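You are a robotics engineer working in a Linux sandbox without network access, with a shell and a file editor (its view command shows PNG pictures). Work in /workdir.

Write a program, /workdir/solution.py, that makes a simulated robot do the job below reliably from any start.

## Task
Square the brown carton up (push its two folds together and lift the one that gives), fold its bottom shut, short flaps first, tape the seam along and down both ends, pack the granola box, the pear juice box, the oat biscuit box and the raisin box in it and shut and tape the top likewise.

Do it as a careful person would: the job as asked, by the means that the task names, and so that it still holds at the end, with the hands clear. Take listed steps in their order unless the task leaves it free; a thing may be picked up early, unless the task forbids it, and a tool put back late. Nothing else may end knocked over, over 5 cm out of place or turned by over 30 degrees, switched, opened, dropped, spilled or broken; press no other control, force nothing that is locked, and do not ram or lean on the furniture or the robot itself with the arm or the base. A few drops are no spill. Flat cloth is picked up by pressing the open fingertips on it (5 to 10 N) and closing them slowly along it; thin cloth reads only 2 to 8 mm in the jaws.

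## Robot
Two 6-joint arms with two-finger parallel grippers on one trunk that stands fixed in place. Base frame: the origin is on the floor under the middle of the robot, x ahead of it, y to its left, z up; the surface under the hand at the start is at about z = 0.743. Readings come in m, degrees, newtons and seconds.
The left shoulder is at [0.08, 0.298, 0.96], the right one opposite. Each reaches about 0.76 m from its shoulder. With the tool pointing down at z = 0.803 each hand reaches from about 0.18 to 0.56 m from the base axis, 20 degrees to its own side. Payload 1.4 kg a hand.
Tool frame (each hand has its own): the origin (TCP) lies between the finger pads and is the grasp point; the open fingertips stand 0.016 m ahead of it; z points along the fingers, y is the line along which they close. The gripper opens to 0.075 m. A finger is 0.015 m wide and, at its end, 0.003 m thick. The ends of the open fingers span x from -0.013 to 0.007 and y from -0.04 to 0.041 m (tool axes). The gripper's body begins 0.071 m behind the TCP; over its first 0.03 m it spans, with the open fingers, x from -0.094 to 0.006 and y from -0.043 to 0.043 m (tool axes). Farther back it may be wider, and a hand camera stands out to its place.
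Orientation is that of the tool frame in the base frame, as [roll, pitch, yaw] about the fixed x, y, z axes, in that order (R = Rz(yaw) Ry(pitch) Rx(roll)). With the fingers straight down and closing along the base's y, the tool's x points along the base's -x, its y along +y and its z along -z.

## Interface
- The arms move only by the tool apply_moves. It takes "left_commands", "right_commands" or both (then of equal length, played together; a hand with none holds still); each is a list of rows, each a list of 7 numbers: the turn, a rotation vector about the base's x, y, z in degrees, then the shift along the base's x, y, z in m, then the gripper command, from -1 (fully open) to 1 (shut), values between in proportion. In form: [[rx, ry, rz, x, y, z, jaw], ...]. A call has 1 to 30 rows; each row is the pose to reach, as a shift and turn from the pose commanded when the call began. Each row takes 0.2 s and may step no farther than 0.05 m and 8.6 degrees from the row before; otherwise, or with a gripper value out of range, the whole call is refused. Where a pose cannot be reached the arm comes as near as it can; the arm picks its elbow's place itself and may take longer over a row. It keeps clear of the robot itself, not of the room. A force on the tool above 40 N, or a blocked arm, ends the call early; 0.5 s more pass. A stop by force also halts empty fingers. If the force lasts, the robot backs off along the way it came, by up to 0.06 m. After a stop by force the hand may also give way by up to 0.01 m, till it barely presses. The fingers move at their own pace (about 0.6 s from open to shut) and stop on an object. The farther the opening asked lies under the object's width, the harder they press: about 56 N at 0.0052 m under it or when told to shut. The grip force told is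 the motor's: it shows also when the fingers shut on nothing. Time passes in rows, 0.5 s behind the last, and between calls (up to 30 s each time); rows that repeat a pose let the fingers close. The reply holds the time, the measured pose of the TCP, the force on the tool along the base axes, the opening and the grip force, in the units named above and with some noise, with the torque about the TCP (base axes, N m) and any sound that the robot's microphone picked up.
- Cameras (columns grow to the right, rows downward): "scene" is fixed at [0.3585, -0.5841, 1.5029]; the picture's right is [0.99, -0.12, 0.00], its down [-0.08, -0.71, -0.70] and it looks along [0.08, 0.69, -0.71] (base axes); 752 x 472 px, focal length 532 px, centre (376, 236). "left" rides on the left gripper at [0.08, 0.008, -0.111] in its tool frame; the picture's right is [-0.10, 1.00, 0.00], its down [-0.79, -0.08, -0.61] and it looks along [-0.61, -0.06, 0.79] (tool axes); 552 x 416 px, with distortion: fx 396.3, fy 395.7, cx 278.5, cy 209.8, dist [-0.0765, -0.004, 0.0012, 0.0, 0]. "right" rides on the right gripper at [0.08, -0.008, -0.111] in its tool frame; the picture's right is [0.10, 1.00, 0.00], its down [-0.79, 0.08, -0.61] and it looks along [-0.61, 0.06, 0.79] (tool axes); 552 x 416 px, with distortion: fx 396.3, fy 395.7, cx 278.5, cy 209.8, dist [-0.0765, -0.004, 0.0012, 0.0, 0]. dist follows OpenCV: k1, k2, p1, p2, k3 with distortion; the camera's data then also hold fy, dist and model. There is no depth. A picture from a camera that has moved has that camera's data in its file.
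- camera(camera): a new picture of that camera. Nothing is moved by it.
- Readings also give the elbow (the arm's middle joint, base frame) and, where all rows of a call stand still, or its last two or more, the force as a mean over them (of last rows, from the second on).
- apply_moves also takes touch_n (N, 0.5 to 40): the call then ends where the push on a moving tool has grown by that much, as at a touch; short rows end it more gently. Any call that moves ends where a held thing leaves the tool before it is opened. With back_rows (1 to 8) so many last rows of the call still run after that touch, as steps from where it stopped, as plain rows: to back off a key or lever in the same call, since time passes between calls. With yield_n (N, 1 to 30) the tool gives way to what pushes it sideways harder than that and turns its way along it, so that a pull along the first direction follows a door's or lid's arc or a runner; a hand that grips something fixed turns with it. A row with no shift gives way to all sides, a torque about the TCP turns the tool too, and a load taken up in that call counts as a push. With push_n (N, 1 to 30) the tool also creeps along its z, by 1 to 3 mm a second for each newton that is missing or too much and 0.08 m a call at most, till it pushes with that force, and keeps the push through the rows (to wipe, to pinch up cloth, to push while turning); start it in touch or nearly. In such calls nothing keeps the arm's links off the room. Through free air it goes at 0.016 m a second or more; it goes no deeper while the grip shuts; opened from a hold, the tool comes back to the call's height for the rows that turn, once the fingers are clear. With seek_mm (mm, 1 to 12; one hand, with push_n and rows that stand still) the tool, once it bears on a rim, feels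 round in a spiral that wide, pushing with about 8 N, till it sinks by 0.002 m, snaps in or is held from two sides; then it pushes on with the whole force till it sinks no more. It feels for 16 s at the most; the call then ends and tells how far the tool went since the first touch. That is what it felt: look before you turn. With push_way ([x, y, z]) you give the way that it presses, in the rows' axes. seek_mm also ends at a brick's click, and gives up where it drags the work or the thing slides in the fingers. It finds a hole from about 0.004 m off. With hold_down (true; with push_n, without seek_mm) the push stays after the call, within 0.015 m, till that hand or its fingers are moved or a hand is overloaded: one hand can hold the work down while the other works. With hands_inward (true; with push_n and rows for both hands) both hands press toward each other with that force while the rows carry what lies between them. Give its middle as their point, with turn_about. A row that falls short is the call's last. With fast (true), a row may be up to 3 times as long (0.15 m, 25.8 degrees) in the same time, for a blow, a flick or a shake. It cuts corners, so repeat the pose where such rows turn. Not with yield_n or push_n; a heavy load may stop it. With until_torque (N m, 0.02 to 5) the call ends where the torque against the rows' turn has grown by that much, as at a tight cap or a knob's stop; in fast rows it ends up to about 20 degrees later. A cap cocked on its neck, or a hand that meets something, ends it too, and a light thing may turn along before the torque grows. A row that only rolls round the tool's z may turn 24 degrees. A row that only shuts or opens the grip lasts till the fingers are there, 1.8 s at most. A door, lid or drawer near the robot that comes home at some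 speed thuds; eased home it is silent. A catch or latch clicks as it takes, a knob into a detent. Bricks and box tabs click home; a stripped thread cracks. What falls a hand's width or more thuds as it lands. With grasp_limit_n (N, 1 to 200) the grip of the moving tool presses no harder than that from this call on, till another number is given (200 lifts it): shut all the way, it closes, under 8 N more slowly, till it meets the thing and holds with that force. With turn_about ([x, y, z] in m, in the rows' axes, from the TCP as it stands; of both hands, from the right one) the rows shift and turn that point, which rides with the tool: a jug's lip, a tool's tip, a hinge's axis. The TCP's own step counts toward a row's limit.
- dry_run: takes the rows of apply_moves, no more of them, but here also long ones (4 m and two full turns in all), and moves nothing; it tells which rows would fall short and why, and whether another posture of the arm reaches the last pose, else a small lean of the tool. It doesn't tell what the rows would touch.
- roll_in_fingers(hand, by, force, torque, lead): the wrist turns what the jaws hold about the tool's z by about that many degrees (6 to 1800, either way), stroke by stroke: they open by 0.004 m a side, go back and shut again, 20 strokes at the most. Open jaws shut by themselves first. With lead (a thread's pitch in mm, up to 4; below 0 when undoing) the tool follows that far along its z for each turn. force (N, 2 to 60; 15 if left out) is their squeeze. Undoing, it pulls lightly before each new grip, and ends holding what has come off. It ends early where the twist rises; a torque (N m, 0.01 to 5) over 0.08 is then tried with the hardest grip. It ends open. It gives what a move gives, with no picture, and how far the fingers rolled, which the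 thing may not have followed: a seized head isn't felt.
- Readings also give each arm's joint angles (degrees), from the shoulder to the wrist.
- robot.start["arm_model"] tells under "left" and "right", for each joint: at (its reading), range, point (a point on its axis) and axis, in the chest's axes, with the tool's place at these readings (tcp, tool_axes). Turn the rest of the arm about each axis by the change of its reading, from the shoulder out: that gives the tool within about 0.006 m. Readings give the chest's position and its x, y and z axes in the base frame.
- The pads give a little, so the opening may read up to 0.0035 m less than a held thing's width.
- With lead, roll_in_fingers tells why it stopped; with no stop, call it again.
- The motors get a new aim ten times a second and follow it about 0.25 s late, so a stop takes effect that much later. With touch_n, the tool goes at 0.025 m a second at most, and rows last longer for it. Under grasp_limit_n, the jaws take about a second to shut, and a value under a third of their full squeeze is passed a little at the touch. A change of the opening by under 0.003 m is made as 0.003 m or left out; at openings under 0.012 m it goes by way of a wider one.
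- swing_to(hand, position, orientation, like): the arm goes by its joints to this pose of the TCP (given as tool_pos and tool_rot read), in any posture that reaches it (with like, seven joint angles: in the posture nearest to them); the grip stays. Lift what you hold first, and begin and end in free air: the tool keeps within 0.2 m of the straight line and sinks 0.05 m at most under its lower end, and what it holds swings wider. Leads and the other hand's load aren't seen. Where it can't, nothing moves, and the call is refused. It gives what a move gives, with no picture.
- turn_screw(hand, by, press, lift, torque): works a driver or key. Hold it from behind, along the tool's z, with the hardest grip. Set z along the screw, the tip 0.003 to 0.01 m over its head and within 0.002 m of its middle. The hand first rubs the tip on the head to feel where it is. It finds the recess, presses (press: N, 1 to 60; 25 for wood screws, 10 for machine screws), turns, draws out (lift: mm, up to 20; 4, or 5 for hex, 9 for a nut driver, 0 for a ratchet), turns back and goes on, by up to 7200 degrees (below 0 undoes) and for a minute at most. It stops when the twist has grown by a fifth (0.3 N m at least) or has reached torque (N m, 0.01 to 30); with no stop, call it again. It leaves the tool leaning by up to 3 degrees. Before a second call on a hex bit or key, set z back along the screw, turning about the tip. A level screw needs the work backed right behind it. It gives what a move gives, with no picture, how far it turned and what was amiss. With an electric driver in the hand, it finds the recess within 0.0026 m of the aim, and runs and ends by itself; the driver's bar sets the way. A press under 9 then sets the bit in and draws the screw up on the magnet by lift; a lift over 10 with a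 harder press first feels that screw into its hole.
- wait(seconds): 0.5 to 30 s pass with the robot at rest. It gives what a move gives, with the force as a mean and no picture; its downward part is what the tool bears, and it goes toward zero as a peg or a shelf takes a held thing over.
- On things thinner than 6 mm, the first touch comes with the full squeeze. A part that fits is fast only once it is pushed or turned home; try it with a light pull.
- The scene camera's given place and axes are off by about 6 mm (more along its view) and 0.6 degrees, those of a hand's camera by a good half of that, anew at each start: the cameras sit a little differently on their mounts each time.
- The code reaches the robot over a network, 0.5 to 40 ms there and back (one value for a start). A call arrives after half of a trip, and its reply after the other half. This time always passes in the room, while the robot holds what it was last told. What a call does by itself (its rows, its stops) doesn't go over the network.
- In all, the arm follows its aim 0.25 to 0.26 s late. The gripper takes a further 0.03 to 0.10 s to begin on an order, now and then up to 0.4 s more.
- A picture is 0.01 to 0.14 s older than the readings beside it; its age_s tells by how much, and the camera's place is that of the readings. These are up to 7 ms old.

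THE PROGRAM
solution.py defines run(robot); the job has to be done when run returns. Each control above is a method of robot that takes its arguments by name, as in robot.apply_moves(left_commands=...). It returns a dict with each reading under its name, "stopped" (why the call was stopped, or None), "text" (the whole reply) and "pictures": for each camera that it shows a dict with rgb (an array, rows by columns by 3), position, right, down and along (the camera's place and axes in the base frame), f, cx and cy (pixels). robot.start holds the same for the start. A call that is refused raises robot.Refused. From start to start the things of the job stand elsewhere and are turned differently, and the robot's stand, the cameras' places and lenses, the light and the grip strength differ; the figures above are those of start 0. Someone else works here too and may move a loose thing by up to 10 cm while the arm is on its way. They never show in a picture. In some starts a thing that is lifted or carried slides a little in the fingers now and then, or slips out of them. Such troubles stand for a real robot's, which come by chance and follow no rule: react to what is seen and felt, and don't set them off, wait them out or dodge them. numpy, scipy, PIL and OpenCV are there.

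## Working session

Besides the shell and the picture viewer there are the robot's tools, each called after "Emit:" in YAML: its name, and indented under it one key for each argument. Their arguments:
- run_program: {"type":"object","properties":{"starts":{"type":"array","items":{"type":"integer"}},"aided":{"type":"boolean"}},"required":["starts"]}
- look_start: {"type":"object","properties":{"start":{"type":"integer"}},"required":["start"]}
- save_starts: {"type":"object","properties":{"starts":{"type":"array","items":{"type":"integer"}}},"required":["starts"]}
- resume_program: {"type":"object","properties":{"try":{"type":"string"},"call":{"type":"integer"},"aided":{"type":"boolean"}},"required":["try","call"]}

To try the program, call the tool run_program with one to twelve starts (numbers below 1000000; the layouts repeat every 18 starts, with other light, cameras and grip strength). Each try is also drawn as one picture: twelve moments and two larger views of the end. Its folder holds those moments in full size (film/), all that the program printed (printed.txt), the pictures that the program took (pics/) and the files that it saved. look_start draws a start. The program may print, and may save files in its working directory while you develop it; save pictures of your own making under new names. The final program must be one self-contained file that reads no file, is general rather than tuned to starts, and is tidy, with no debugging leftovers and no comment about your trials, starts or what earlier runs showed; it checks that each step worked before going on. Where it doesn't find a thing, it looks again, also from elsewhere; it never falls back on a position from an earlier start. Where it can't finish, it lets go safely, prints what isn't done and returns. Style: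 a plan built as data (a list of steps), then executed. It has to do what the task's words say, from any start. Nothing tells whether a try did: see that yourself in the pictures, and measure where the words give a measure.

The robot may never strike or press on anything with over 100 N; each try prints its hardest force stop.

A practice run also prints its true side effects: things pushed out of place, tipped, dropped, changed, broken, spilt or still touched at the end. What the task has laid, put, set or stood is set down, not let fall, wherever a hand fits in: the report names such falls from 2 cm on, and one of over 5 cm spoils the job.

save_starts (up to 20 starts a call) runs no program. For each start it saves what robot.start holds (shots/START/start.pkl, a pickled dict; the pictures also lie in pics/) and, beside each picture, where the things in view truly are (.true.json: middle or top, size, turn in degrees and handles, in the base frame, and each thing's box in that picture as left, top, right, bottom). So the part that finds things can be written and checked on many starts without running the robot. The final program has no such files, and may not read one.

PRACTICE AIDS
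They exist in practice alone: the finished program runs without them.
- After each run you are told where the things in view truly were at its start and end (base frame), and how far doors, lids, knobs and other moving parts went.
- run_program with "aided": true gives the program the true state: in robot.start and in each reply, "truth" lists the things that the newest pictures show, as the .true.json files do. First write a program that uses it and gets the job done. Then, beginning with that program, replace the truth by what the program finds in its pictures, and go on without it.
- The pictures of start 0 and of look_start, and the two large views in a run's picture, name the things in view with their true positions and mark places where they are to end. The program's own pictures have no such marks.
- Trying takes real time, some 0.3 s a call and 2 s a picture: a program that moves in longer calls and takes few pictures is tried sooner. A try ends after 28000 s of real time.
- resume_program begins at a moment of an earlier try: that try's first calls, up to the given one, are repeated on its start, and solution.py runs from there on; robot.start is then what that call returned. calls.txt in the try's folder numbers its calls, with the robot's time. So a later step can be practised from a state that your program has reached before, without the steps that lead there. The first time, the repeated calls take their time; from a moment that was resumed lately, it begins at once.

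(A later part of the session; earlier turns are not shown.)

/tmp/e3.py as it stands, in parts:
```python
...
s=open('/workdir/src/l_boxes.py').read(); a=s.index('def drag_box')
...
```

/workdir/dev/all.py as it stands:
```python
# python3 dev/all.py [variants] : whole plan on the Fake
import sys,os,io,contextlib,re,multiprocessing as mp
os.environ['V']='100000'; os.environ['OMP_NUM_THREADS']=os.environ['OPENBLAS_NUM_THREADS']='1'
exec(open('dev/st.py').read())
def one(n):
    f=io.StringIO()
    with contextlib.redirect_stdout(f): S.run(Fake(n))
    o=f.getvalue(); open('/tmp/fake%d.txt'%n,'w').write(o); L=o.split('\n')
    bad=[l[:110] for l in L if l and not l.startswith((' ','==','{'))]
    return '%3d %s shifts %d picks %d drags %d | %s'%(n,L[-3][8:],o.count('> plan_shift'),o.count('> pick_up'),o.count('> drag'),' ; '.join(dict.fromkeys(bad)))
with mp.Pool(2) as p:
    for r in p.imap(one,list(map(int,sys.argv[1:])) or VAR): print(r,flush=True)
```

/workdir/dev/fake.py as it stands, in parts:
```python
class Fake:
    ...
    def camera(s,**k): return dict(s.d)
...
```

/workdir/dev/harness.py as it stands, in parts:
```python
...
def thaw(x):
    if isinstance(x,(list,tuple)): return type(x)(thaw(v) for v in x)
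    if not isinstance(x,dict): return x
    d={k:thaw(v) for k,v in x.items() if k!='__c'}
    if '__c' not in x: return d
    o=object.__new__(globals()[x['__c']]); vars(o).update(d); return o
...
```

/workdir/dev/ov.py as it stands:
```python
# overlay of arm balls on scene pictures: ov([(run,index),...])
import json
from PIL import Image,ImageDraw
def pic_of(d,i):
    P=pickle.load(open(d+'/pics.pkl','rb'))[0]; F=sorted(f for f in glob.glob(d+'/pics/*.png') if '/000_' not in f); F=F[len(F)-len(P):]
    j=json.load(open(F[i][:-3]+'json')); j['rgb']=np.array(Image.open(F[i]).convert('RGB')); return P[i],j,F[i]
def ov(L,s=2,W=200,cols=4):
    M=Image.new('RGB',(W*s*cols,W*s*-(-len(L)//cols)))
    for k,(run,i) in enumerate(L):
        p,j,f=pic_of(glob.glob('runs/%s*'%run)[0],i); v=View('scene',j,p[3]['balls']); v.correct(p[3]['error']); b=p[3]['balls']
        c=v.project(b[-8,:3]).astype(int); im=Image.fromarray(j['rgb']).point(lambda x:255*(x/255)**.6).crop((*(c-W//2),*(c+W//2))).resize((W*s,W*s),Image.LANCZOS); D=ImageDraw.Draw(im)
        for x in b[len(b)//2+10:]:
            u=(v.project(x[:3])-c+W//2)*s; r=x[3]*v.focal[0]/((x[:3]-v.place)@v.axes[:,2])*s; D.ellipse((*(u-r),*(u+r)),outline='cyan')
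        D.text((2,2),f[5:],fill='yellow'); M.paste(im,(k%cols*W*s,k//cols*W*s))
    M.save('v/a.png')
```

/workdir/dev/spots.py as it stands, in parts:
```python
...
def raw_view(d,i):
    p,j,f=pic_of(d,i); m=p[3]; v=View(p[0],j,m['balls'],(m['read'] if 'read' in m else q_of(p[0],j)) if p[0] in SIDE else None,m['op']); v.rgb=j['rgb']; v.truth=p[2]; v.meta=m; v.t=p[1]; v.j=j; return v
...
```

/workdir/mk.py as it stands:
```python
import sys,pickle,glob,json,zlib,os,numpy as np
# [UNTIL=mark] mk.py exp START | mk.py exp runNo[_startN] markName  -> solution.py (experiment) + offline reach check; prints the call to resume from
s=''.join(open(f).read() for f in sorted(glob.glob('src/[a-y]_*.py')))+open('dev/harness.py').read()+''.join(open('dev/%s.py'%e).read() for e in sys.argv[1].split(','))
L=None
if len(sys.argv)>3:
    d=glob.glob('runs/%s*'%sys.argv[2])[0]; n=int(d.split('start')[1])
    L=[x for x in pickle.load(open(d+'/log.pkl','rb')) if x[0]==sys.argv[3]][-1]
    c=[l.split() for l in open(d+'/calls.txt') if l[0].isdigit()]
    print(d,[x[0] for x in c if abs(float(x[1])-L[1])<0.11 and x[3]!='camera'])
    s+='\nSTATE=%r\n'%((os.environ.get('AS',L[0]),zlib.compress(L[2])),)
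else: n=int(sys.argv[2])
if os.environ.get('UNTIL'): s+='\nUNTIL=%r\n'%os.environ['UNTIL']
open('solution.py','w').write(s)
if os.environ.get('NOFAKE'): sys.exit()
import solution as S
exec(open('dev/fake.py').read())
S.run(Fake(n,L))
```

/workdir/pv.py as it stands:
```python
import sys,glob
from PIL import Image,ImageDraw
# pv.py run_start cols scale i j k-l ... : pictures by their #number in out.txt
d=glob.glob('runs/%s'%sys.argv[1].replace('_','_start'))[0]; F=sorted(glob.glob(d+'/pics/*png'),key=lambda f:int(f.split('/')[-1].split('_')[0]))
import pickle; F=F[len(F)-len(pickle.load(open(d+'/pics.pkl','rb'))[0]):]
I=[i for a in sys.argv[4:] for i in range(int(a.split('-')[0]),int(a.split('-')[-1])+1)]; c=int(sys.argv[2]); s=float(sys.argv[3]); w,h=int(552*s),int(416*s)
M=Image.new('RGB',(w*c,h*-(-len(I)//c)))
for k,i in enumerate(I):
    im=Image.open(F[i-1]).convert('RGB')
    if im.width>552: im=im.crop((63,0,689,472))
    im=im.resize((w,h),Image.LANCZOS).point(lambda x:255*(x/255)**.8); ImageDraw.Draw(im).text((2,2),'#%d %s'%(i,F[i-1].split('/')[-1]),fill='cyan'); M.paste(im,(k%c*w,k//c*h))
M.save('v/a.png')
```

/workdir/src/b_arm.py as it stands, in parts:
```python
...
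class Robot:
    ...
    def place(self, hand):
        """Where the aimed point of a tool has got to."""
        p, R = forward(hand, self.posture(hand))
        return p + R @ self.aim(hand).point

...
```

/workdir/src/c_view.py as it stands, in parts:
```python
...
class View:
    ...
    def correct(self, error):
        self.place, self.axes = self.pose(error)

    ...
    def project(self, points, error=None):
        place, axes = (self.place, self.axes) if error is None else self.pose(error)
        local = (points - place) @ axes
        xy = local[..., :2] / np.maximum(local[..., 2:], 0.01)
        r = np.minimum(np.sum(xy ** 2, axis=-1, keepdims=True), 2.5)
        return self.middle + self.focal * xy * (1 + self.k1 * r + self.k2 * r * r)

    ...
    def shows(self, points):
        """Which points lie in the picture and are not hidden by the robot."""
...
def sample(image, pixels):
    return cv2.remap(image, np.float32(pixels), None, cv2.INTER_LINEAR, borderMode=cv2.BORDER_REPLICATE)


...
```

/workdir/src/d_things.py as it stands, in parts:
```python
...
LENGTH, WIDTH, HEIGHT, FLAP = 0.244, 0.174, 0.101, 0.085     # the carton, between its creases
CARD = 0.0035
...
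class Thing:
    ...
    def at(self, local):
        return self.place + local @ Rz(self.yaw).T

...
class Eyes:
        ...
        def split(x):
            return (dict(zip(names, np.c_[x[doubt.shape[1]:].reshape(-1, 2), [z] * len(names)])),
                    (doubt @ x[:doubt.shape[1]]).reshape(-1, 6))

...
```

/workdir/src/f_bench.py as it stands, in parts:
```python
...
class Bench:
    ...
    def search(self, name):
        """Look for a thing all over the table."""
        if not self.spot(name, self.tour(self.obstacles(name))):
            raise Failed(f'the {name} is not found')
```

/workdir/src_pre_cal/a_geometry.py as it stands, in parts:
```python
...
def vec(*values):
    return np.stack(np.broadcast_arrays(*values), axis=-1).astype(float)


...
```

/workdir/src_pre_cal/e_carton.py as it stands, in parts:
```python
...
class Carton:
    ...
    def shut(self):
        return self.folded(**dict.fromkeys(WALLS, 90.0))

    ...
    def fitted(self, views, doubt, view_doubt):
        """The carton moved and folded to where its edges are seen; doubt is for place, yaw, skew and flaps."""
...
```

```bash
cd /workdir && cat dev/fake.py dev/st.py; cat lg.sh; grep -n "" runs/090_start4/out.txt | sed -n '/mark longs /,$p' | cut -c1-200 | head -120
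```

```text
class Fake:
    Refused=KeyError; offsets=[[0]*6]*2
    def __init__(s,n,L=None):
        s.n=n; s.L=L; s.d=pickle.load(open(f'shots/{n if n<108 else n%18}/start.pkl','rb')); s.d['text']='time_s\nheard: rip'
        if L: s.d=dict(pickle.loads(L[2])[0]['robot']['reply'],pictures=s.d['pictures'],text='time_s\nheard: rip')
        s.start=dict(s.d)
    def prepare(s,B):
        s.B=B
        def survey():
            th,tab,_=pickle.load(open('dev/maps.pkl','rb'))[s.n]; B.table=S.Block(**tab); B.things={k:S.Thing(k,*v) for k,v in th.items()}
            f=B.things.pop(S.FLAT); B.z=f.place[2]; B.carton=B.last_seen=S.Carton(f.place,S.wrap(f.yaw+90)); B.gun_home=B.things.get(S.GUN)
            for a,o in zip(B.robot.arms.values(),s.offsets): a.offsets=S.vec(*o); a.start_from(a.command.p,a.command.R)
            B.look()
        B.survey=survey; S.check_tape=lambda b: b.look(); S.Roller.sight=lambda r: r.bench.robot.move(right=r.at(*S.IN_SIGHT))
        B.spot=lambda *a: True; B.view=lambda *a: None
    def apply_moves(s,**k):
        for h in S.SIDE:
            if h+'_commands' in k:
                a=s.B.robot.arms[h]; p,R=S.forward(h,a.q-S.misreading(h,a.q,a.offsets)); s.d[h+'_tool_pos']=p; s.d[h+'_tool_rot']=S.Rotation.from_matrix(R).as_euler('xyz',degrees=True); p=S.forward(h,a.q)[0]
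                w=[0.0217 if n==S.GUN else S.SIZE[n][1]-0.003 for n,t in s.B.things.items() if t.blocks()[0].distance(p)<0.005]
                s.d[h+'_opening']=a.opening or (s.d[h+'_opening'] if a.weight else w[0] if w else 0.0027); n=len(k[h+'_commands'])
        s.d['time_s']=round(s.d['time_s']+0.2*n+0.5,1)
        return dict(s.d)
    def camera(s,**k): return dict(s.d)
    wait=swing_to=camera
import pickle,glob,solution as S
from solution import *
exec(open('dev/fake.py').read())
def state(run,name):
    d=glob.glob('runs/%s*'%run)[0]; n=int(d.split('start')[1]); L=[x for x in pickle.load(open(d+'/log.pkl','rb')) if x[0]==name][-1]
    f=Fake(n,L); B=Bench(f); St,T=pickle.loads(L[2]); old=thaw(St)
    for h in SIDE: vars(B.robot.arms[h]).update(vars(old.robot.arms[h]))
    vars(old.eyes).setdefault('faults',B.eyes.faults); del old.robot; vars(B).update(vars(old)); f.prepare(B); return B,T
exec(open('dev/draw.py').read())
VAR=sorted([n for n in pickle.load(open('dev/maps.pkl','rb')) if n!=24],key=lambda n:(n%18,n))
def fresh(n):
    f=Fake(n); B=Bench(Spy(f)); B.robot.api.bot=B.robot; f.prepare(B); B.survey(); return B
#!/bin/bash
# lg.sh run_start : compact log
cut -c1-210 runs/${1/_/_start}/out.txt | sed 's/  */ /g; s/ felt \[/ f[/; s/ trim \[/ t[/; s/ moved \[/ m[/; s/ miss \[/ [/g; s/^ roll (/ (/; s/\[ /[/g; s/\. / /g; s/\.\]/]/g; s/the force on the tool passed.*/FORCE/'
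88:== mark longs 374.1 cpu 25
89:  > choose_station (0.44 -0.15 49) -> (0.44 -0.15 49) spare 0.021 
90:  > pick_up tape gun (0.49 -0.71 337) off -0.080 dip 68
91:   locate tape gun 2 0.84 56
92:   spot tape gun gran -0,-3,-0 | pear 3,-2,0 | oat  1,-7,-0 | rais 6,-7,-3 | tape 6,-8,-0 | leaf 1,-9,-1 | z 0
93:  > put_down (0.40 -0.52 20)
94:  > pick_up tape gun (0.40 -0.52 20) off -0.060 dip 80
95:   locate tape gun 2 0.79 66
96:   spot tape gun gran -0,-3,-0 | pear 3,-2,0 | oat  1,-7,-0 | rais 6,-7,-3 | tape 0,0,-1 | leaf 1,-9,-1 | z 0
97:   !! 411.7 apply_moves ['stopped in row 6 (right hand): the held thing left the tool; the commanded pose is now the measured one']
98:tape the bottom: the arms stopped short: stopped in row 6 (right hand): the held thing left the tool; the commanded pose is now the measured one
99:== mark fail1 413.1 cpu 27
100:   locate tape gun 2 0.79 231
101:   spot tape gun gran -0,-3,-0 | pear 3,-2,0 | oat  1,-7,-0 | rais 6,-7,-3 | tape 3,-1,-1 | leaf 1,-9,-1 | z 0
102:   see#129 t=456 [ 0.434 -0.148] yaw 49 skew -1 n51 f51 l88 r88 sup 0.61/166 | err [ 2. -5. -0.] -1 wall 89.8 bb=50 fb=52 ft=2 lb=88 rb=87
103:== mark rec1 455.9 cpu 31
104:  > choose_station (0.43 -0.15 49) -> (0.43 -0.15 49) spare 0.021 
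105:  > pick_up tape gun (0.39 -0.53 23) off -0.060 dip 80
106:   locate tape gun 2 0.81 57
107:   spot tape gun gran -0,-3,-0 | pear 3,-2,0 | oat  1,-7,-0 | rais 6,-7,-3 | tape 3,3,-2 | leaf 1,-9,-1 | z 0
108:   see#134 t=491 [ 0.43  -0.149] yaw 49 skew -0 n90 f90 l90 r90 sup 0.69/83 | err [ 1. -4. -0.] 0 wall 89.8 bb=89 fb=90 ft=4 lb=90 rb=90
109:      sight 0.83 -0.01 0.0
110:   roll (-1, 0.059, -90, 32, 5) miss [-3  7  0] felt [0 0 0] trim [0 0 0] moved [1 3 0] -0 gun [-7 -4  1] bb=89 ft=5 
111:   roll (-1, 0.035, -90, 32, 5) miss [-1  3 -4] felt [0 4 0] trim [2 0 0] moved [1 3 0] -0 gun [-8 -4  0] ft=5  rip
112:   roll (-1, 0.011, -90, 32, 4) miss [ 1  1 -2] felt [0 7 0] trim [3 0 3] moved [1 3 0] -0 gun [-8 -4  0] ft=5  rip
113:   roll (-0.9, 0, 0, 30, 0, 0.008) miss [1 0 0] felt [0 7 0] trim [2 0 4] moved [1 3 0] -0 gun [-7 -1  1] ft=5 
114:   roll (-0.9, 0, 0, 30, 3) miss [ 1 -4 -2] felt [0 7 0] trim [1 0 0] moved [1 3 0] -0 gun [-7  0  2] ft=5  rip
115:   roll (-0.88, 0, 0, 28, 7) miss [ 2 -7 -3] felt [0 7 0] trim [1 3 0] moved [0 3 0] -0 gun [-8  0  3] ft=5 
116:   roll (-0.7, 0, 0, 16, 7) miss [ 0 -1 -1] felt [ 0  7 -2] trim [0 7 0] moved [0 3 0] -0 gun [-8  2  3] ft=5  rip
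117:   roll (-0.45, 0, 0, 3, 7) miss [1 0 0] felt [ 0  7 -3] trim [0 8 0] moved [0 3 0] -0 gun [-7  2  2] ft=5  rip
118:   roll (-0.2, 0, 0, 0, 7) miss [-1 -2  0] felt [ 0  7 -3] trim [-1  8  0] moved [0 3 0] -0 gun [-8  1  2] ft=5  rip
119:   roll (0.15, 0, 0, 0, 7) miss [ 1 -1  1] felt [ 0  0 -3] trim [-1  9  0] moved [2 4 0] -0 gun [-7  2  3] ft=4  rip
120:   roll (0.42, 0, 0, -9, 7) miss [0 4 1] felt [ 0  0 -2] trim [-2 10  0] moved [2 4 0] -0 gun [-7  2  2] ft=4  rip
121:   roll (0.64, 0, 0, -26, 7) miss [-1  5  1] felt [ 0  0 -2] trim [-1  8  0] moved [2 4 0] -0 gun [-7  2  0] ft=4  rip
122:   roll (1, 0.02, 90, -52, 5.5) miss [-5 -1  1] felt [ 0  0 -1] trim [-1  4  0] moved [3 3 0] 1 gun [-6  6 -3] ft=3  rip rip
123:   roll (1, 0.04, 90, -52, 5.5) miss [ 3 -1  5] felt [ 0 -1 -1] trim [2 0 0] moved [4 3 0] 1 gun [-6  7 -2] ft=2 
124:   roll (1, 0.059, 90, -52, 5.5) miss [3 0 3] felt [ 0 -2 -1] trim [ 1  0 -3] moved [4 3 0] 1 gun [-6  6 -3] ft=2  rip
125:   roll (1, 0.035, 90, -52, 5.5) miss [ -3  -1 -11] felt [ 0 -2 -1] trim [-1  0 -5] moved [4 3 0] 1 gun [-7  6 -4] ft=2 
126:   roll (1, 0.008, 90, -52, 5.5) miss [-3 -1 -7] felt [ 0 -2 -1] trim [0 0 1] moved [4 3 0] 1 gun [-6  7 -4] ft=2  rip
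127:  > put_down (0.39 -0.53 22)
128:   !! 548.7 apply_moves ['heard: snap']
129:   see#171 t=568 [ 0.437 -0.146] yaw 50 skew -0 n90 f90 l90 r90 sup 0.56/136 | err [ 5. -7. -0.] 0 wall 89.9 bb=90 fb=90 lb=90 rb=90
130:      contrast 70 69 67 67 -7 -10 -11 -13 -15 -17 -18 -20 50 58 58 54 52 49 47 86 83 84
131:tape the bottom: the seam is not taped all the way
132:== mark fail2 567.9 cpu 34
133:   see#174 t=576 [ 0.438 -0.145] yaw 49 skew -0 n101 f79 l89 r94 sup 0.62/140 | err [ 6. -6. -0.] -0 wall 89.9 bb=90 fb=90 lb=90 rb=90
134:== mark rec2 575.6 cpu 34
135:  > choose_station (0.44 -0.15 49) -> (0.44 -0.15 49) spare 0.021 
136:  > pick_up tape gun (0.39 -0.53 22) off -0.060 dip 80
137:   locate tape gun 2 0.84 65
138:   spot tape gun gran -0,-3,-0 | pear 3,-2,0 | oat  1,-7,-0 | rais 6,-7,-3 | tape 2,2,-0 | leaf 1,-9,-1 | z 0
139:   see#179 t=608 [ 0.431 -0.148] yaw 49 skew -0 n90 f90 l90 r90 sup 0.54/66 | err [ 3. -3. -0.] -0 wall 89.9 bb=90 fb=90 ft=5 lb=90 rb=90
140:      sight 0.74 -0.008 -0.002
141:   roll (-1, 0.059, -90, 32, 5) miss [0 5 3] felt [0 0 0] trim [0 0 0] moved [0 5 0] 0 gun [-5  1 -6] ft=6 
142:   roll (-1, 0.035, -90, 32, 5) miss [ 0  3 -3] felt [0 3 0] trim [ 0  0 -2] moved [0 5 0] 0 gun [-6  0 -7] ft=6  rip
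143:   roll (-1, 0.011, -90, 32, 4) miss [ 0  1 -1] felt [0 5 0] trim [0 0 0] moved [0 5 0] 0 gun [-6  0 -6] ft=6  rip
144:   roll (-0.9, 0, 0, 30, 0, 0.008) miss [0 0 0] felt [0 5 0] trim [0 0 0] moved [0 5 0] 0 gun [-5  2 -6] ft=6  rip
145:   roll (-0.9, 0, 0, 30, 3) miss [ 1 -3  4] felt [0 5 0] trim [0 0 0] moved [0 5 0] 0 gun [-6  3 -4] ft=6  rip
146:   roll (-0.88, 0, 0, 28, 7) miss [ 2 -6  2] felt [0 5 0] trim [-1  2  0] moved [0 5 0] 0 gun [-6  4 -4] ft=6 
147:   roll (-0.7, 0, 0, 16, 7) miss [ 1 -2  1] felt [0 5 1] trim [-2  6  0] moved [0 5 0] 0 gun [-6  4 -4] ft=6  rip
148:   roll (-0.45, 0, 0, 3, 7) miss [-1  0  1] felt [0 5 2] trim [-3  7  0] moved [0 5 0] 0 gun [-6  2 -5] ft=6  rip
149:   roll (-0.2, 0, 0, 0, 7) miss [-1 -1  1] felt [0 5 3] trim [-3  7  0] moved [0 5 0] 0 gun [-6  2 -6] ft=6  rip
150:   roll (0.15, 0, 0, 0, 7) miss [1 0 1] felt [0 0 3] trim [-2  7  0] moved [3 5 0] 0 gun [-6  2 -6] bt=-2 ft=4  rip
151:   roll (0.42, 0, 0, -9, 7) miss [-1  7  1] felt [0 0 4] trim [-2  7  0] moved [3 5 0] 0 gun [-5  1 -5] bt=-2 ft=4  rip
152:   roll (0.64, 0, 0, -26, 7) miss [1 7 1] felt [0 0 4] trim [-2  3  0] moved [3 5 0] 0 gun [-6 -1 -6] bt=-2 ft=4  rip
153:   roll (1, 0.02, 90, -52, 5.5) miss [-2  3  0] felt [0 0 5] trim [-2 -1  0] moved [3 4 0] 1 gun [-5  1 -8] bt=-3 ft=3  rip, rip rip
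154:   roll (1, 0.04, 90, -52, 5.5) miss [0 2 3] felt [0 2 5] trim [-1  0  0] moved [3 4 0] 1 gun [-6  0 -8] bt=-3 ft=3 
155:   roll (1, 0.059, 90, -52, 5.5) miss [1 1 2] felt [0 3 5] trim [-2  0 -2] moved [3 4 0] 1 gun [-6  0 -7] bt=-3 ft=3  rip
156:   roll (1, 0.035, 90, -52, 5.5) miss [ -4   0 -10] felt [0 3 5] trim [-2  0 -3] moved [3 4 0] 1 gun [-5  0 -9] bt=-3 ft=3 
157:   roll (1, 0.008, 90, -52, 5.5) miss [-4 -1 -7] felt [0 3 5] trim [0 0 3] moved [3 4 0] 1 gun [-6  1 -8] bt=-3 ft=3  rip
158:  > put_down (0.39 -0.53 22)
159:   !! 666.1 apply_moves ['heard: snap']
160:   see#216 t=686 [ 0.437 -0.146] yaw 50 skew -0 n90 f90 l90 r90 sup 0.56/145 | err [ 4. -6. -0.] -0 wall 89.9 bb=90 fb=90 lb=90 rb=90
161:      contrast 67 69 68 65 -10 -6 -12 -17 -12 -19 -17 -19 55 61 57 53 55 50 48 86 91 84
162:tape the bottom: the seam is not taped all the way
163:== mark fail3 686.2 cpu 37
164:   see#219 t=694 [ 0.437 -0.147] yaw 50 skew -0 n101 f79 l89 r93 sup 0.58/147 | err [ 5. -7. -0.] -0 wall 89.9 bb=90 fb=90 lb=90 rb=90
165:== mark rec3 693.9 cpu 38
166:  > choose_station (0.44 -0.15 50) -> (0.44 -0.15 50) spare 0.021 
167:  > pick_up tape gun (0.39 -0.53 22) off -0.060 dip 80
168:   locate tape gun 2 0.83 62
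169:   spot tape gun gran -0,-3,-0 | pear 3,-2,0 | oat  1,-7,-0 | rais 6,-7,-3 | tape 2,0,-1 | leaf 1,-9,-1 | z 0
170:   see#224 t=727 [ 0.427 -0.152] yaw 50 skew -0 n90 f90 l90 r90 sup 0.55/67 | err [ 0. -6. -0.] -0 wall 89.9 bb=90 fb=90 ft=6 lb=90 rb=90
171:      sight 0.81 -0.014 -0.002
172:   roll (-1, 0.059, -90, 32, 5) miss [-1  7 -1] felt [0 0 0] trim [0 0 0] moved [4 4 0] 0 gun [-7 -3 -1] ft=6 
173:   roll (-1, 0.035, -90, 32, 5) miss [-1  4 -2] felt [0 4 0] trim [0 0 1] moved [4 4 0] 0 gun [-8 -3 -1] ft=6  rip
174:   roll (-1, 0.011, -90, 32, 4) miss [ 0  1 -5] felt [0 7 0] trim [1 0 2] moved [4 4 0] 0 gun [-8 -2 -1] ft=6 
175:   roll (-0.9, 0, 0, 30, 0, 0.008) miss [0 0 1] felt [0 7 0] trim [0 0 5] moved [4 3 0] 0 gun [-7 -1 -1] ft=6 
176:   roll (-0.9, 0, 0, 30, 3) miss [ 1 -4 -2] felt [0 7 0] trim [0 0 0] moved [4 4 0] 0 gun [-8  0  0] ft=6  rip
177:   roll (-0.88, 0, 0, 28, 7) miss [ 2 -8 -4] felt [0 7 0] trim [-1  3  0] moved [4 4 0] 0 gun [-7  1  1] ft=6 
178:   roll (-0.7, 0, 0, 16, 7) miss [ 1 -3 -2] felt [ 0  7 -2] trim [-2  7  0] moved [4 4 0] 0 gun [-8  3  1] ft=6  rip
179:   roll (-0.45, 0, 0, 3, 7) miss [1 3 0] felt [ 0  7 -3] trim [-2  9  0] moved [3 4 0] 0 gun [-8  2  1] ft=6  rip
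180:   roll (-0.2, 0, 0, 0, 7) miss [ 0 -4  1] felt [ 0  7 -3] trim [-3  7  0] moved [3 4 0] 0 gun [-7  2  0] ft=6  rip
181:   roll (0.15, 0, 0, 0, 7) miss [ 1 -2  1] felt [ 0  0 -3] trim [-3 10  0] moved [8 4 0] 0 gun [-8  2  1] bt=-3 ft=4  rip
182:   roll (0.42, 0, 0, -9, 7) miss [-1  8  1] felt [ 0  0 -3] trim [-4 11  0] moved [8 4 0] 0 gun [-7  2 -1] bt=-3 ft=4  rip
183:   roll (0.64, 0, 0, -26, 7) miss [0 8 1] felt [ 0  0 -2] trim [-3  7  0] moved [8 4 0] 0 gun [-8  1 -2] bt=-3 ft=4  rip
184:   roll (1, 0.02, 90, -52, 5.5) miss [-7 -3 -1] felt [ 0  0 -1] trim [-3  2  0] moved [8 2 0] 1 gun [-7  5 -4] bt=-3 ft=3  rip rip
185:   roll (1, 0.04, 90, -52, 5.5) miss [ 0 -1  5] felt [ 0 -2 -1] trim [1 0 1] moved [9 2 0] 1 gun [-6  5 -4] bt=-2 ft=2 
186:   roll (1, 0.059, 90, -52, 5.5) miss [3 0 3] felt [ 0 -2 -1] trim [ 1  0 -2] moved [9 2 0] 1 gun [-6  4 -3] bt=-2 ft=2  rip
187:   roll (1, 0.035, 90, -52, 5.5) miss [ -2  -1 -11] felt [ 0 -2 -1] trim [-1  0 -4] moved [9 2 0] 1 gun [-7  5 -5] bt=-2 ft=2 
188:   roll (1, 0.008, 90, -52, 5.5) miss [-3 -1 -5] felt [ 0 -3 -1] trim [1 0 2] moved [10  2  0] 1 gun [-7  5 -5] bt=-2 ft=2  rip
189:  > put_down (0.40 -0.52 21)
190:   !! 786.6 apply_moves ['heard: snap']
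191:   see#261 t=805 [ 0.436 -0.146] yaw 51 skew -0 n90 f90 l90 r90 sup 0.55/145 | err [ 2. -6. -0.] -0 wall 89.9 bb=90 fb=90 lb=90 rb=90
192:      contrast 68 69 66 -5 -9 -10 -13 -14 -14 -16 -16 -20 51 58 56 55 54 51 49 88 89 85
193:tape the bottom: the seam is not taped all the way
194:== mark fail4 805.0 cpu 42
195:   see#264 t=813 [ 0.438 -0.146] yaw 50 skew 0 n101 f79 l90 r93 sup 0.58/141 | err [ 4. -6. -0.] -0 wall 89.9 bb=90 fb=90 lb=90 rb=90
196:== mark rec4 812.7 cpu 43
197:  > choose_station (0.44 -0.15 50) -> (0.44 -0.15 50) spare 0.021 
198:  > pick_up tape gun (0.40 -0.52 21) off -0.060 dip 80
199:   locate tape gun 2 0.86 68
200:   spot tape gun gran -0,-3,-0 | pear 3,-2,0 | oat  1,-7,-0 | rais 6,-7,-3 | tape 3,2,-1 | leaf 1,-9,-1 | z 0
201:   see#269 t=845 [ 0.429 -0.151] yaw 51 skew -0 n90 f90 l90 r90 sup 0.52/65 | err [-1. -5. -0.] 0 wall 89.9 bb=90 fb=90 ft=6 lb=90 rb=90
202:      sight 0.80 -0.004 -0.002
203:   roll (-1, 0.059, -90, 32, 5) miss [0 7 3] felt [0 0 0] trim [0 0 0] moved [4 3 0] -0 gun [-3 -3 -1] ft=6 
204:   roll (-1, 0.035, -90, 32, 5) miss [ 0  3 -3] felt [0 4 0] trim [ 0  0 -2] moved [4 3 0] -0 gun [-3 -3  0] ft=6  rip
205:   roll (-1, 0.011, -90, 32, 4) miss [ 0  1 -2] felt [0 6 0] trim [0 0 0] moved [4 3 0] -0 gun [-4 -3  0] ft=6  rip
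206:   roll (-0.9, 0, 0, 30, 0, 0.008) miss [1 0 0] felt [0 6 0] trim [1 0 1] moved [4 3 0] -0 gun [-3 -1  0] ft=6  rip
207:   roll (-0.9, 0, 0, 30, 3) miss [ 1 -6 -3] felt [0 6 0] trim [0 0 0] moved [4 3 0] -0 gun [-3  1  1] ft=6 
```

```bash
cd /workdir && python3 pv.py 090_4 2 1 169-171; (NOFAKE=1 python3 mk.py p 0; nohup python3 dev/all.py > /tmp/all0.txt 2>&1 &) ; sleep 1
```

```text
(no output)
```

View /workdir/v/a.png

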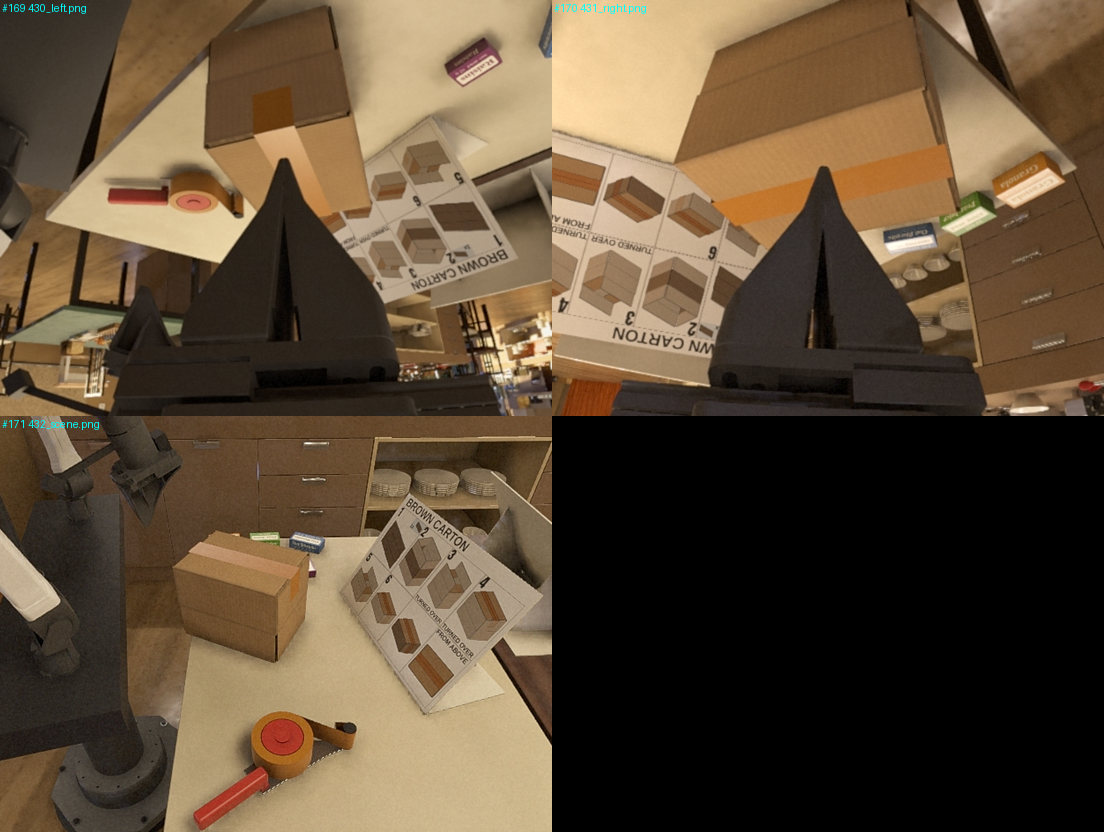

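```bash
cd /workdir && sed -n 1,110p src/c_view.py; cat dev/spots.py
```

```text
# ---------------------------------------------------------------- pictures

# Outlines of the two fingers in the left hand's picture, shut and fully open.
FINGERS_SHUT = np.array([[(283, 160), (268, 205), (190, 315), (185, 350), (292, 350)],
                         [(283, 160), (298, 205), (378, 315), (392, 350), (288, 350)]])
FINGERS_OPEN = np.array([[(175, 180), (148, 215), (40, 325), (25, 350), (182, 350)],
                         [(387, 160), (420, 200), (530, 290), (552, 350), (405, 350)]])
TO_TONES = np.array([[0.35, 0.45, 0.2], [1, -1, 0], [0, 1, -1]], np.float32)


class View:
    """A picture with its camera. Its tones are logarithms: brightness, red over green, green over blue."""

    def __init__(self, camera, picture, balls, read=None, opening=0.0):
        self.camera, self.balls, self.read = camera, balls, read
        self.given = vec(*picture['position']), unit(np.array([picture[k] for k in ('right', 'down', 'along')], float)).T
        self.place, self.axes = self.given
        self.focal = vec(picture['f'], picture.get('fy', picture['f']))
        self.middle = vec(picture['cx'], picture['cy']) - 0.5
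        self.k1, self.k2 = picture.get('dist', (0, 0))[:2]
        smooth = cv2.GaussianBlur(np.asarray(picture['rgb'], np.float32), (0, 0), 0.8)
        self.tones = np.log(smooth + 10) @ TO_TONES.T
        self.free = np.ones(smooth.shape[:2], np.uint8)
        if camera in SIDE:
            self.free[342:] = 0
            for finger in FINGERS_SHUT + (FINGERS_OPEN - FINGERS_SHUT) * opening / FULL_OPENING:
                outline = np.int32([(278 + (u - 278) * SIDE[camera], v) for u, v in finger])
                cv2.fillPoly(self.free, [outline], 0)
                cv2.polylines(self.free, [outline], True, 0, 26)

    def pose(self, error):
        """The camera's place and axes with an error (turn, shift; in its own axes) taken into account."""
        pivot = vec(0, -0.005, 0.137) * (self.camera in SIDE)
        axes = self.axes @ from_rotvec(error[:3])
        return self.place + self.axes @ (pivot + error[3:]) - axes @ pivot, axes

    def correct(self, error):
        self.place, self.axes = self.pose(error)

    def error_from(self, faults):
        """The error of the given pose that comes of the camera's mount (six values) and its arm's offsets (six more)."""
        if self.camera not in SIDE:
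            return faults[:6]
        p, R = forward(self.camera, np.array([self.read, really(self.camera, self.read, faults[6:])]))
        return faults[:6] + (np.array([to_rotvec(R[1] @ R[0].T), p[1] - p[0]]) @ self.given[1]).ravel()

    def ignore(self, panels):
        for outline in np.int32(np.clip(self.project(panels), -9999, 9999)):
            cv2.fillPoly(self.free, [outline], 0)

    def project(self, points, error=None):
        place, axes = (self.place, self.axes) if error is None else self.pose(error)
        local = (points - place) @ axes
        xy = local[..., :2] / np.maximum(local[..., 2:], 0.01)
        r = np.minimum(np.sum(xy ** 2, axis=-1, keepdims=True), 2.5)
        return self.middle + self.focal * xy * (1 + self.k1 * r + self.k2 * r * r)

    def at_height(self, pixels, z):
        """Where the rays through pixels meet a level plane."""
        xy = seen = (pixels - self.middle) / self.focal
        for _ in range(4):
            r = np.sum(xy ** 2, axis=-1, keepdims=True)
            xy = seen / (1 + self.k1 * r + self.k2 * r * r)
        rays = xy @ self.axes[:, :2].T + self.axes[:, 2]
        return self.place + rays * (z - self.place[2]) / np.minimum(rays[..., 2:], -0.02)

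    def shows(self, points):
        """Which points lie in the picture and are not hidden by the robot."""
        flat = points.reshape(-1, 3)
        u, v = np.rint(np.clip(self.project(flat), -9, 9999)).astype(int).T
        rows, columns = self.free.shape
        shown = (u > 2) & (v > 2) & (u < columns - 3) & (v < rows - 3)
        shown[shown] = self.free[v[shown], u[shown]]
        rays, centres = flat[shown] - self.place, self.balls[:, :3] - self.place
        length = np.linalg.norm(rays, axis=1, keepdims=True)
        along = rays / length @ centres.T
        hit = np.sum(centres ** 2, axis=1) - along ** 2 < (self.balls[:, 3] + 0.012) ** 2
        shown[shown] = ~np.any(hit & (along > 0) & (along < length), axis=1)
        return shown.reshape(points.shape[:-1])


def sample(image, pixels):
    return cv2.remap(image, np.float32(pixels), None, cv2.INTER_LINEAR, borderMode=cv2.BORDER_REPLICATE)


def panel(corner, side, other_side):
    return np.array([corner, corner + side, corner + side + other_side, corner + other_side])


def behind(panels, eye, points, margin=0.004):
    """Which points are hidden from the eye by one of the rectangular panels."""
    corner, a, b = panels[:, 0], panels[:, 1] - panels[:, 0], panels[:, 3] - panels[:, 0]
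    normal, rays = np.cross(a, b), points - eye
    share = np.sum((corner - eye) * normal, axis=1) / (rays @ normal.T + 1e-15)
    hit = eye + rays[:, None] * share[..., None] - corner
    inside = [np.abs(np.sum(hit * side, axis=-1) / np.sum(side * side, axis=-1) - 0.5) < 0.5 for side in (a, b)]
    ahead = (1 - share) * np.linalg.norm(rays, axis=1, keepdims=True) > margin
    return np.any(inside[0] & inside[1] & (share > 0) & ahead, axis=1)


class Edges:
    """Short pieces of the panels' edges that a view shows, each with the steps in tone found across it."""

    def __init__(self, view, panels, error, likeness, reach):
        self.view = view
        starts, ends = panels.reshape(-1, 3), np.roll(panels, -1, axis=1).reshape(-1, 3)
        length = np.linalg.norm(view.project(starts, error) - view.project(ends, error), axis=1)
        count = np.clip(np.rint(length / 20), 1, 9).astype(int) * (length > 7)
        edge = np.repeat(np.arange(len(count)), count)
exec(open('dev/st.py').read()); exec(open('dev/ov.py').read())
CAMAX=np.array([[-0.10, -0.79, -0.61], [1.0, -0.08, -0.06], [0.0, -0.61, 0.79]])
def q_of(h,j):
    st=_ST; R0=Rotation.from_euler('xyz',st[h+'_tool_rot'],degrees=True).as_matrix(); ax=lambda j:np.array([j[k] for k in ('right','down','along')],float).T; j0=st['pictures'][h]
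    A=CAMAX*(vec(1, SIDE[h], 1)[:, None] * vec(SIDE[h], 1, 1)); U,_,W=np.linalg.svd(ax(j)@A.T); R=U@W
    return inverse(h,vec(*j['position'])-R@vec(.08,.008*SIDE[h],-.111),R)[0]
_ST=pickle.load(open('shots/0/start.pkl','rb'))
def raw_view(d,i):
    p,j,f=pic_of(d,i); m=p[3]; v=View(p[0],j,m['balls'],(m['read'] if 'read' in m else q_of(p[0],j)) if p[0] in SIDE else None,m['op']); v.rgb=j['rgb']; v.truth=p[2]; v.meta=m; v.t=p[1]; v.j=j; return v
def view_of(d,i,eyes=None):
    v=raw_view(d,i); m=v.meta
    if eyes: v.tones-=eyes.white[v.camera]; eyes.adjust(v)
    else: v.tones-=m['white']; v.correct(m['error'])
    return v
def true_thing(T,name,z):
    x=T[{GUN:'red tape gun'}.get(name,name)]; return Thing(name,vec(*x['centre'][:2],z),x['yaw'])
def draw(v,sets,scale=1):
    im=Image.fromarray(v.rgb).point(lambda x:255*(x/255)**.8); im=im.resize((im.width*scale,im.height*scale)); D=ImageDraw.Draw(im)
    for P,c in sets:
        for q in v.project(P): D.polygon([tuple((u+.5)*scale) for u in q],outline=c)
    return im
```

```bash
cd /workdir && cat > dev/tc.py <<'EOF'
exec(open('dev/spots.py').read())
import re,sys
# for each check_tape in runs: per view brightness & chroma contrast along the seam
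for d in sorted(glob.glob('runs/08[6-9]*')+glob.glob('runs/09*')):
    try: L=open(d+'/out.txt').read().split('\n')
    except: continue
    k=0
    for i,l in enumerate(L):
        if ('contrast' in l or ' sight ' in l) and (m:=re.search(r'see#(\d+) t=\S+ \[\s*(\S+)\s+(\S+)\s*\] yaw (\S+)',L[i-1])):
            k+=1
            if k>4: break
            n=int(m[1])
            try: vs=[raw_view(d,j) for j in (n-2,n-1,n)]
            except Exception as e: print(d,e); break
            for v in vs: v.tones-=v.meta['white']; v.correct(v.meta['error'])
            c=thaw(vs[0].meta['carton']); c=replace(c,place=vec(float(m[2]),float(m[3]),c.place[2]),yaw=float(m[4])).shut()
            c,fit=c.fitted(vs,(0.004,1.5,.5,.1),np.array([[1,1,1,.004,.004,.004]]*3))
            print(d[5:],n,l.split()[0])
            along=np.linspace(-.9,.9,13)
            P=c.at(vec(-0.04,-0.008,0.008,0.04)[:,None],along*(LENGTH+CARD)/2,(HEIGHT+CARD)/2)
            for v,e in zip(vs,fit.errors):
                v.correct(e); t=sample(v.tones,v.project(P)); s=v.shows(P).all(axis=0); D=np.einsum('i,ijk->jk',vec(-.5,.5,.5,-.5),t)
                if s.any(): print('    ',v.camera[0],' '.join('%3d/%3d'%(100*x[0],100*(x[1]+x[2])) if ok else '   .   ' for x,ok in zip(D,s)))
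EOF
python3 dev/tc.py 2>&1 | head -90
```

```text
Traceback (most recent call last):
  File "/workdir/dev/tc.py", line 17, in <module>
    c,fit=c.fitted(vs,(0.004,1.5,.5,.1),np.array([[1,1,1,.004,.004,.004]]*3))
          ~~~~~~~~^^^^^^^^^^^^^^^^^^^^^^^^^^^^^^^^^^^^^^^^^^^^^^^^^^^^^^^^^^^
  File "/workdir/solution.py", line 1089, in fitted
    fit = fit_model(views, lambda x: changed(x).panels(), np.zeros(9), [place, place, 0.002, yaw, skew] + [flaps] * 4,
  File "/workdir/solution.py", line 688, in fit_model
    x = origin + scale @ unknown
        ~~~~~~~^~~~~~~~~~~~~~~~~
ValueError: operands could not be broadcast together with shapes (27,) (12,) 
```

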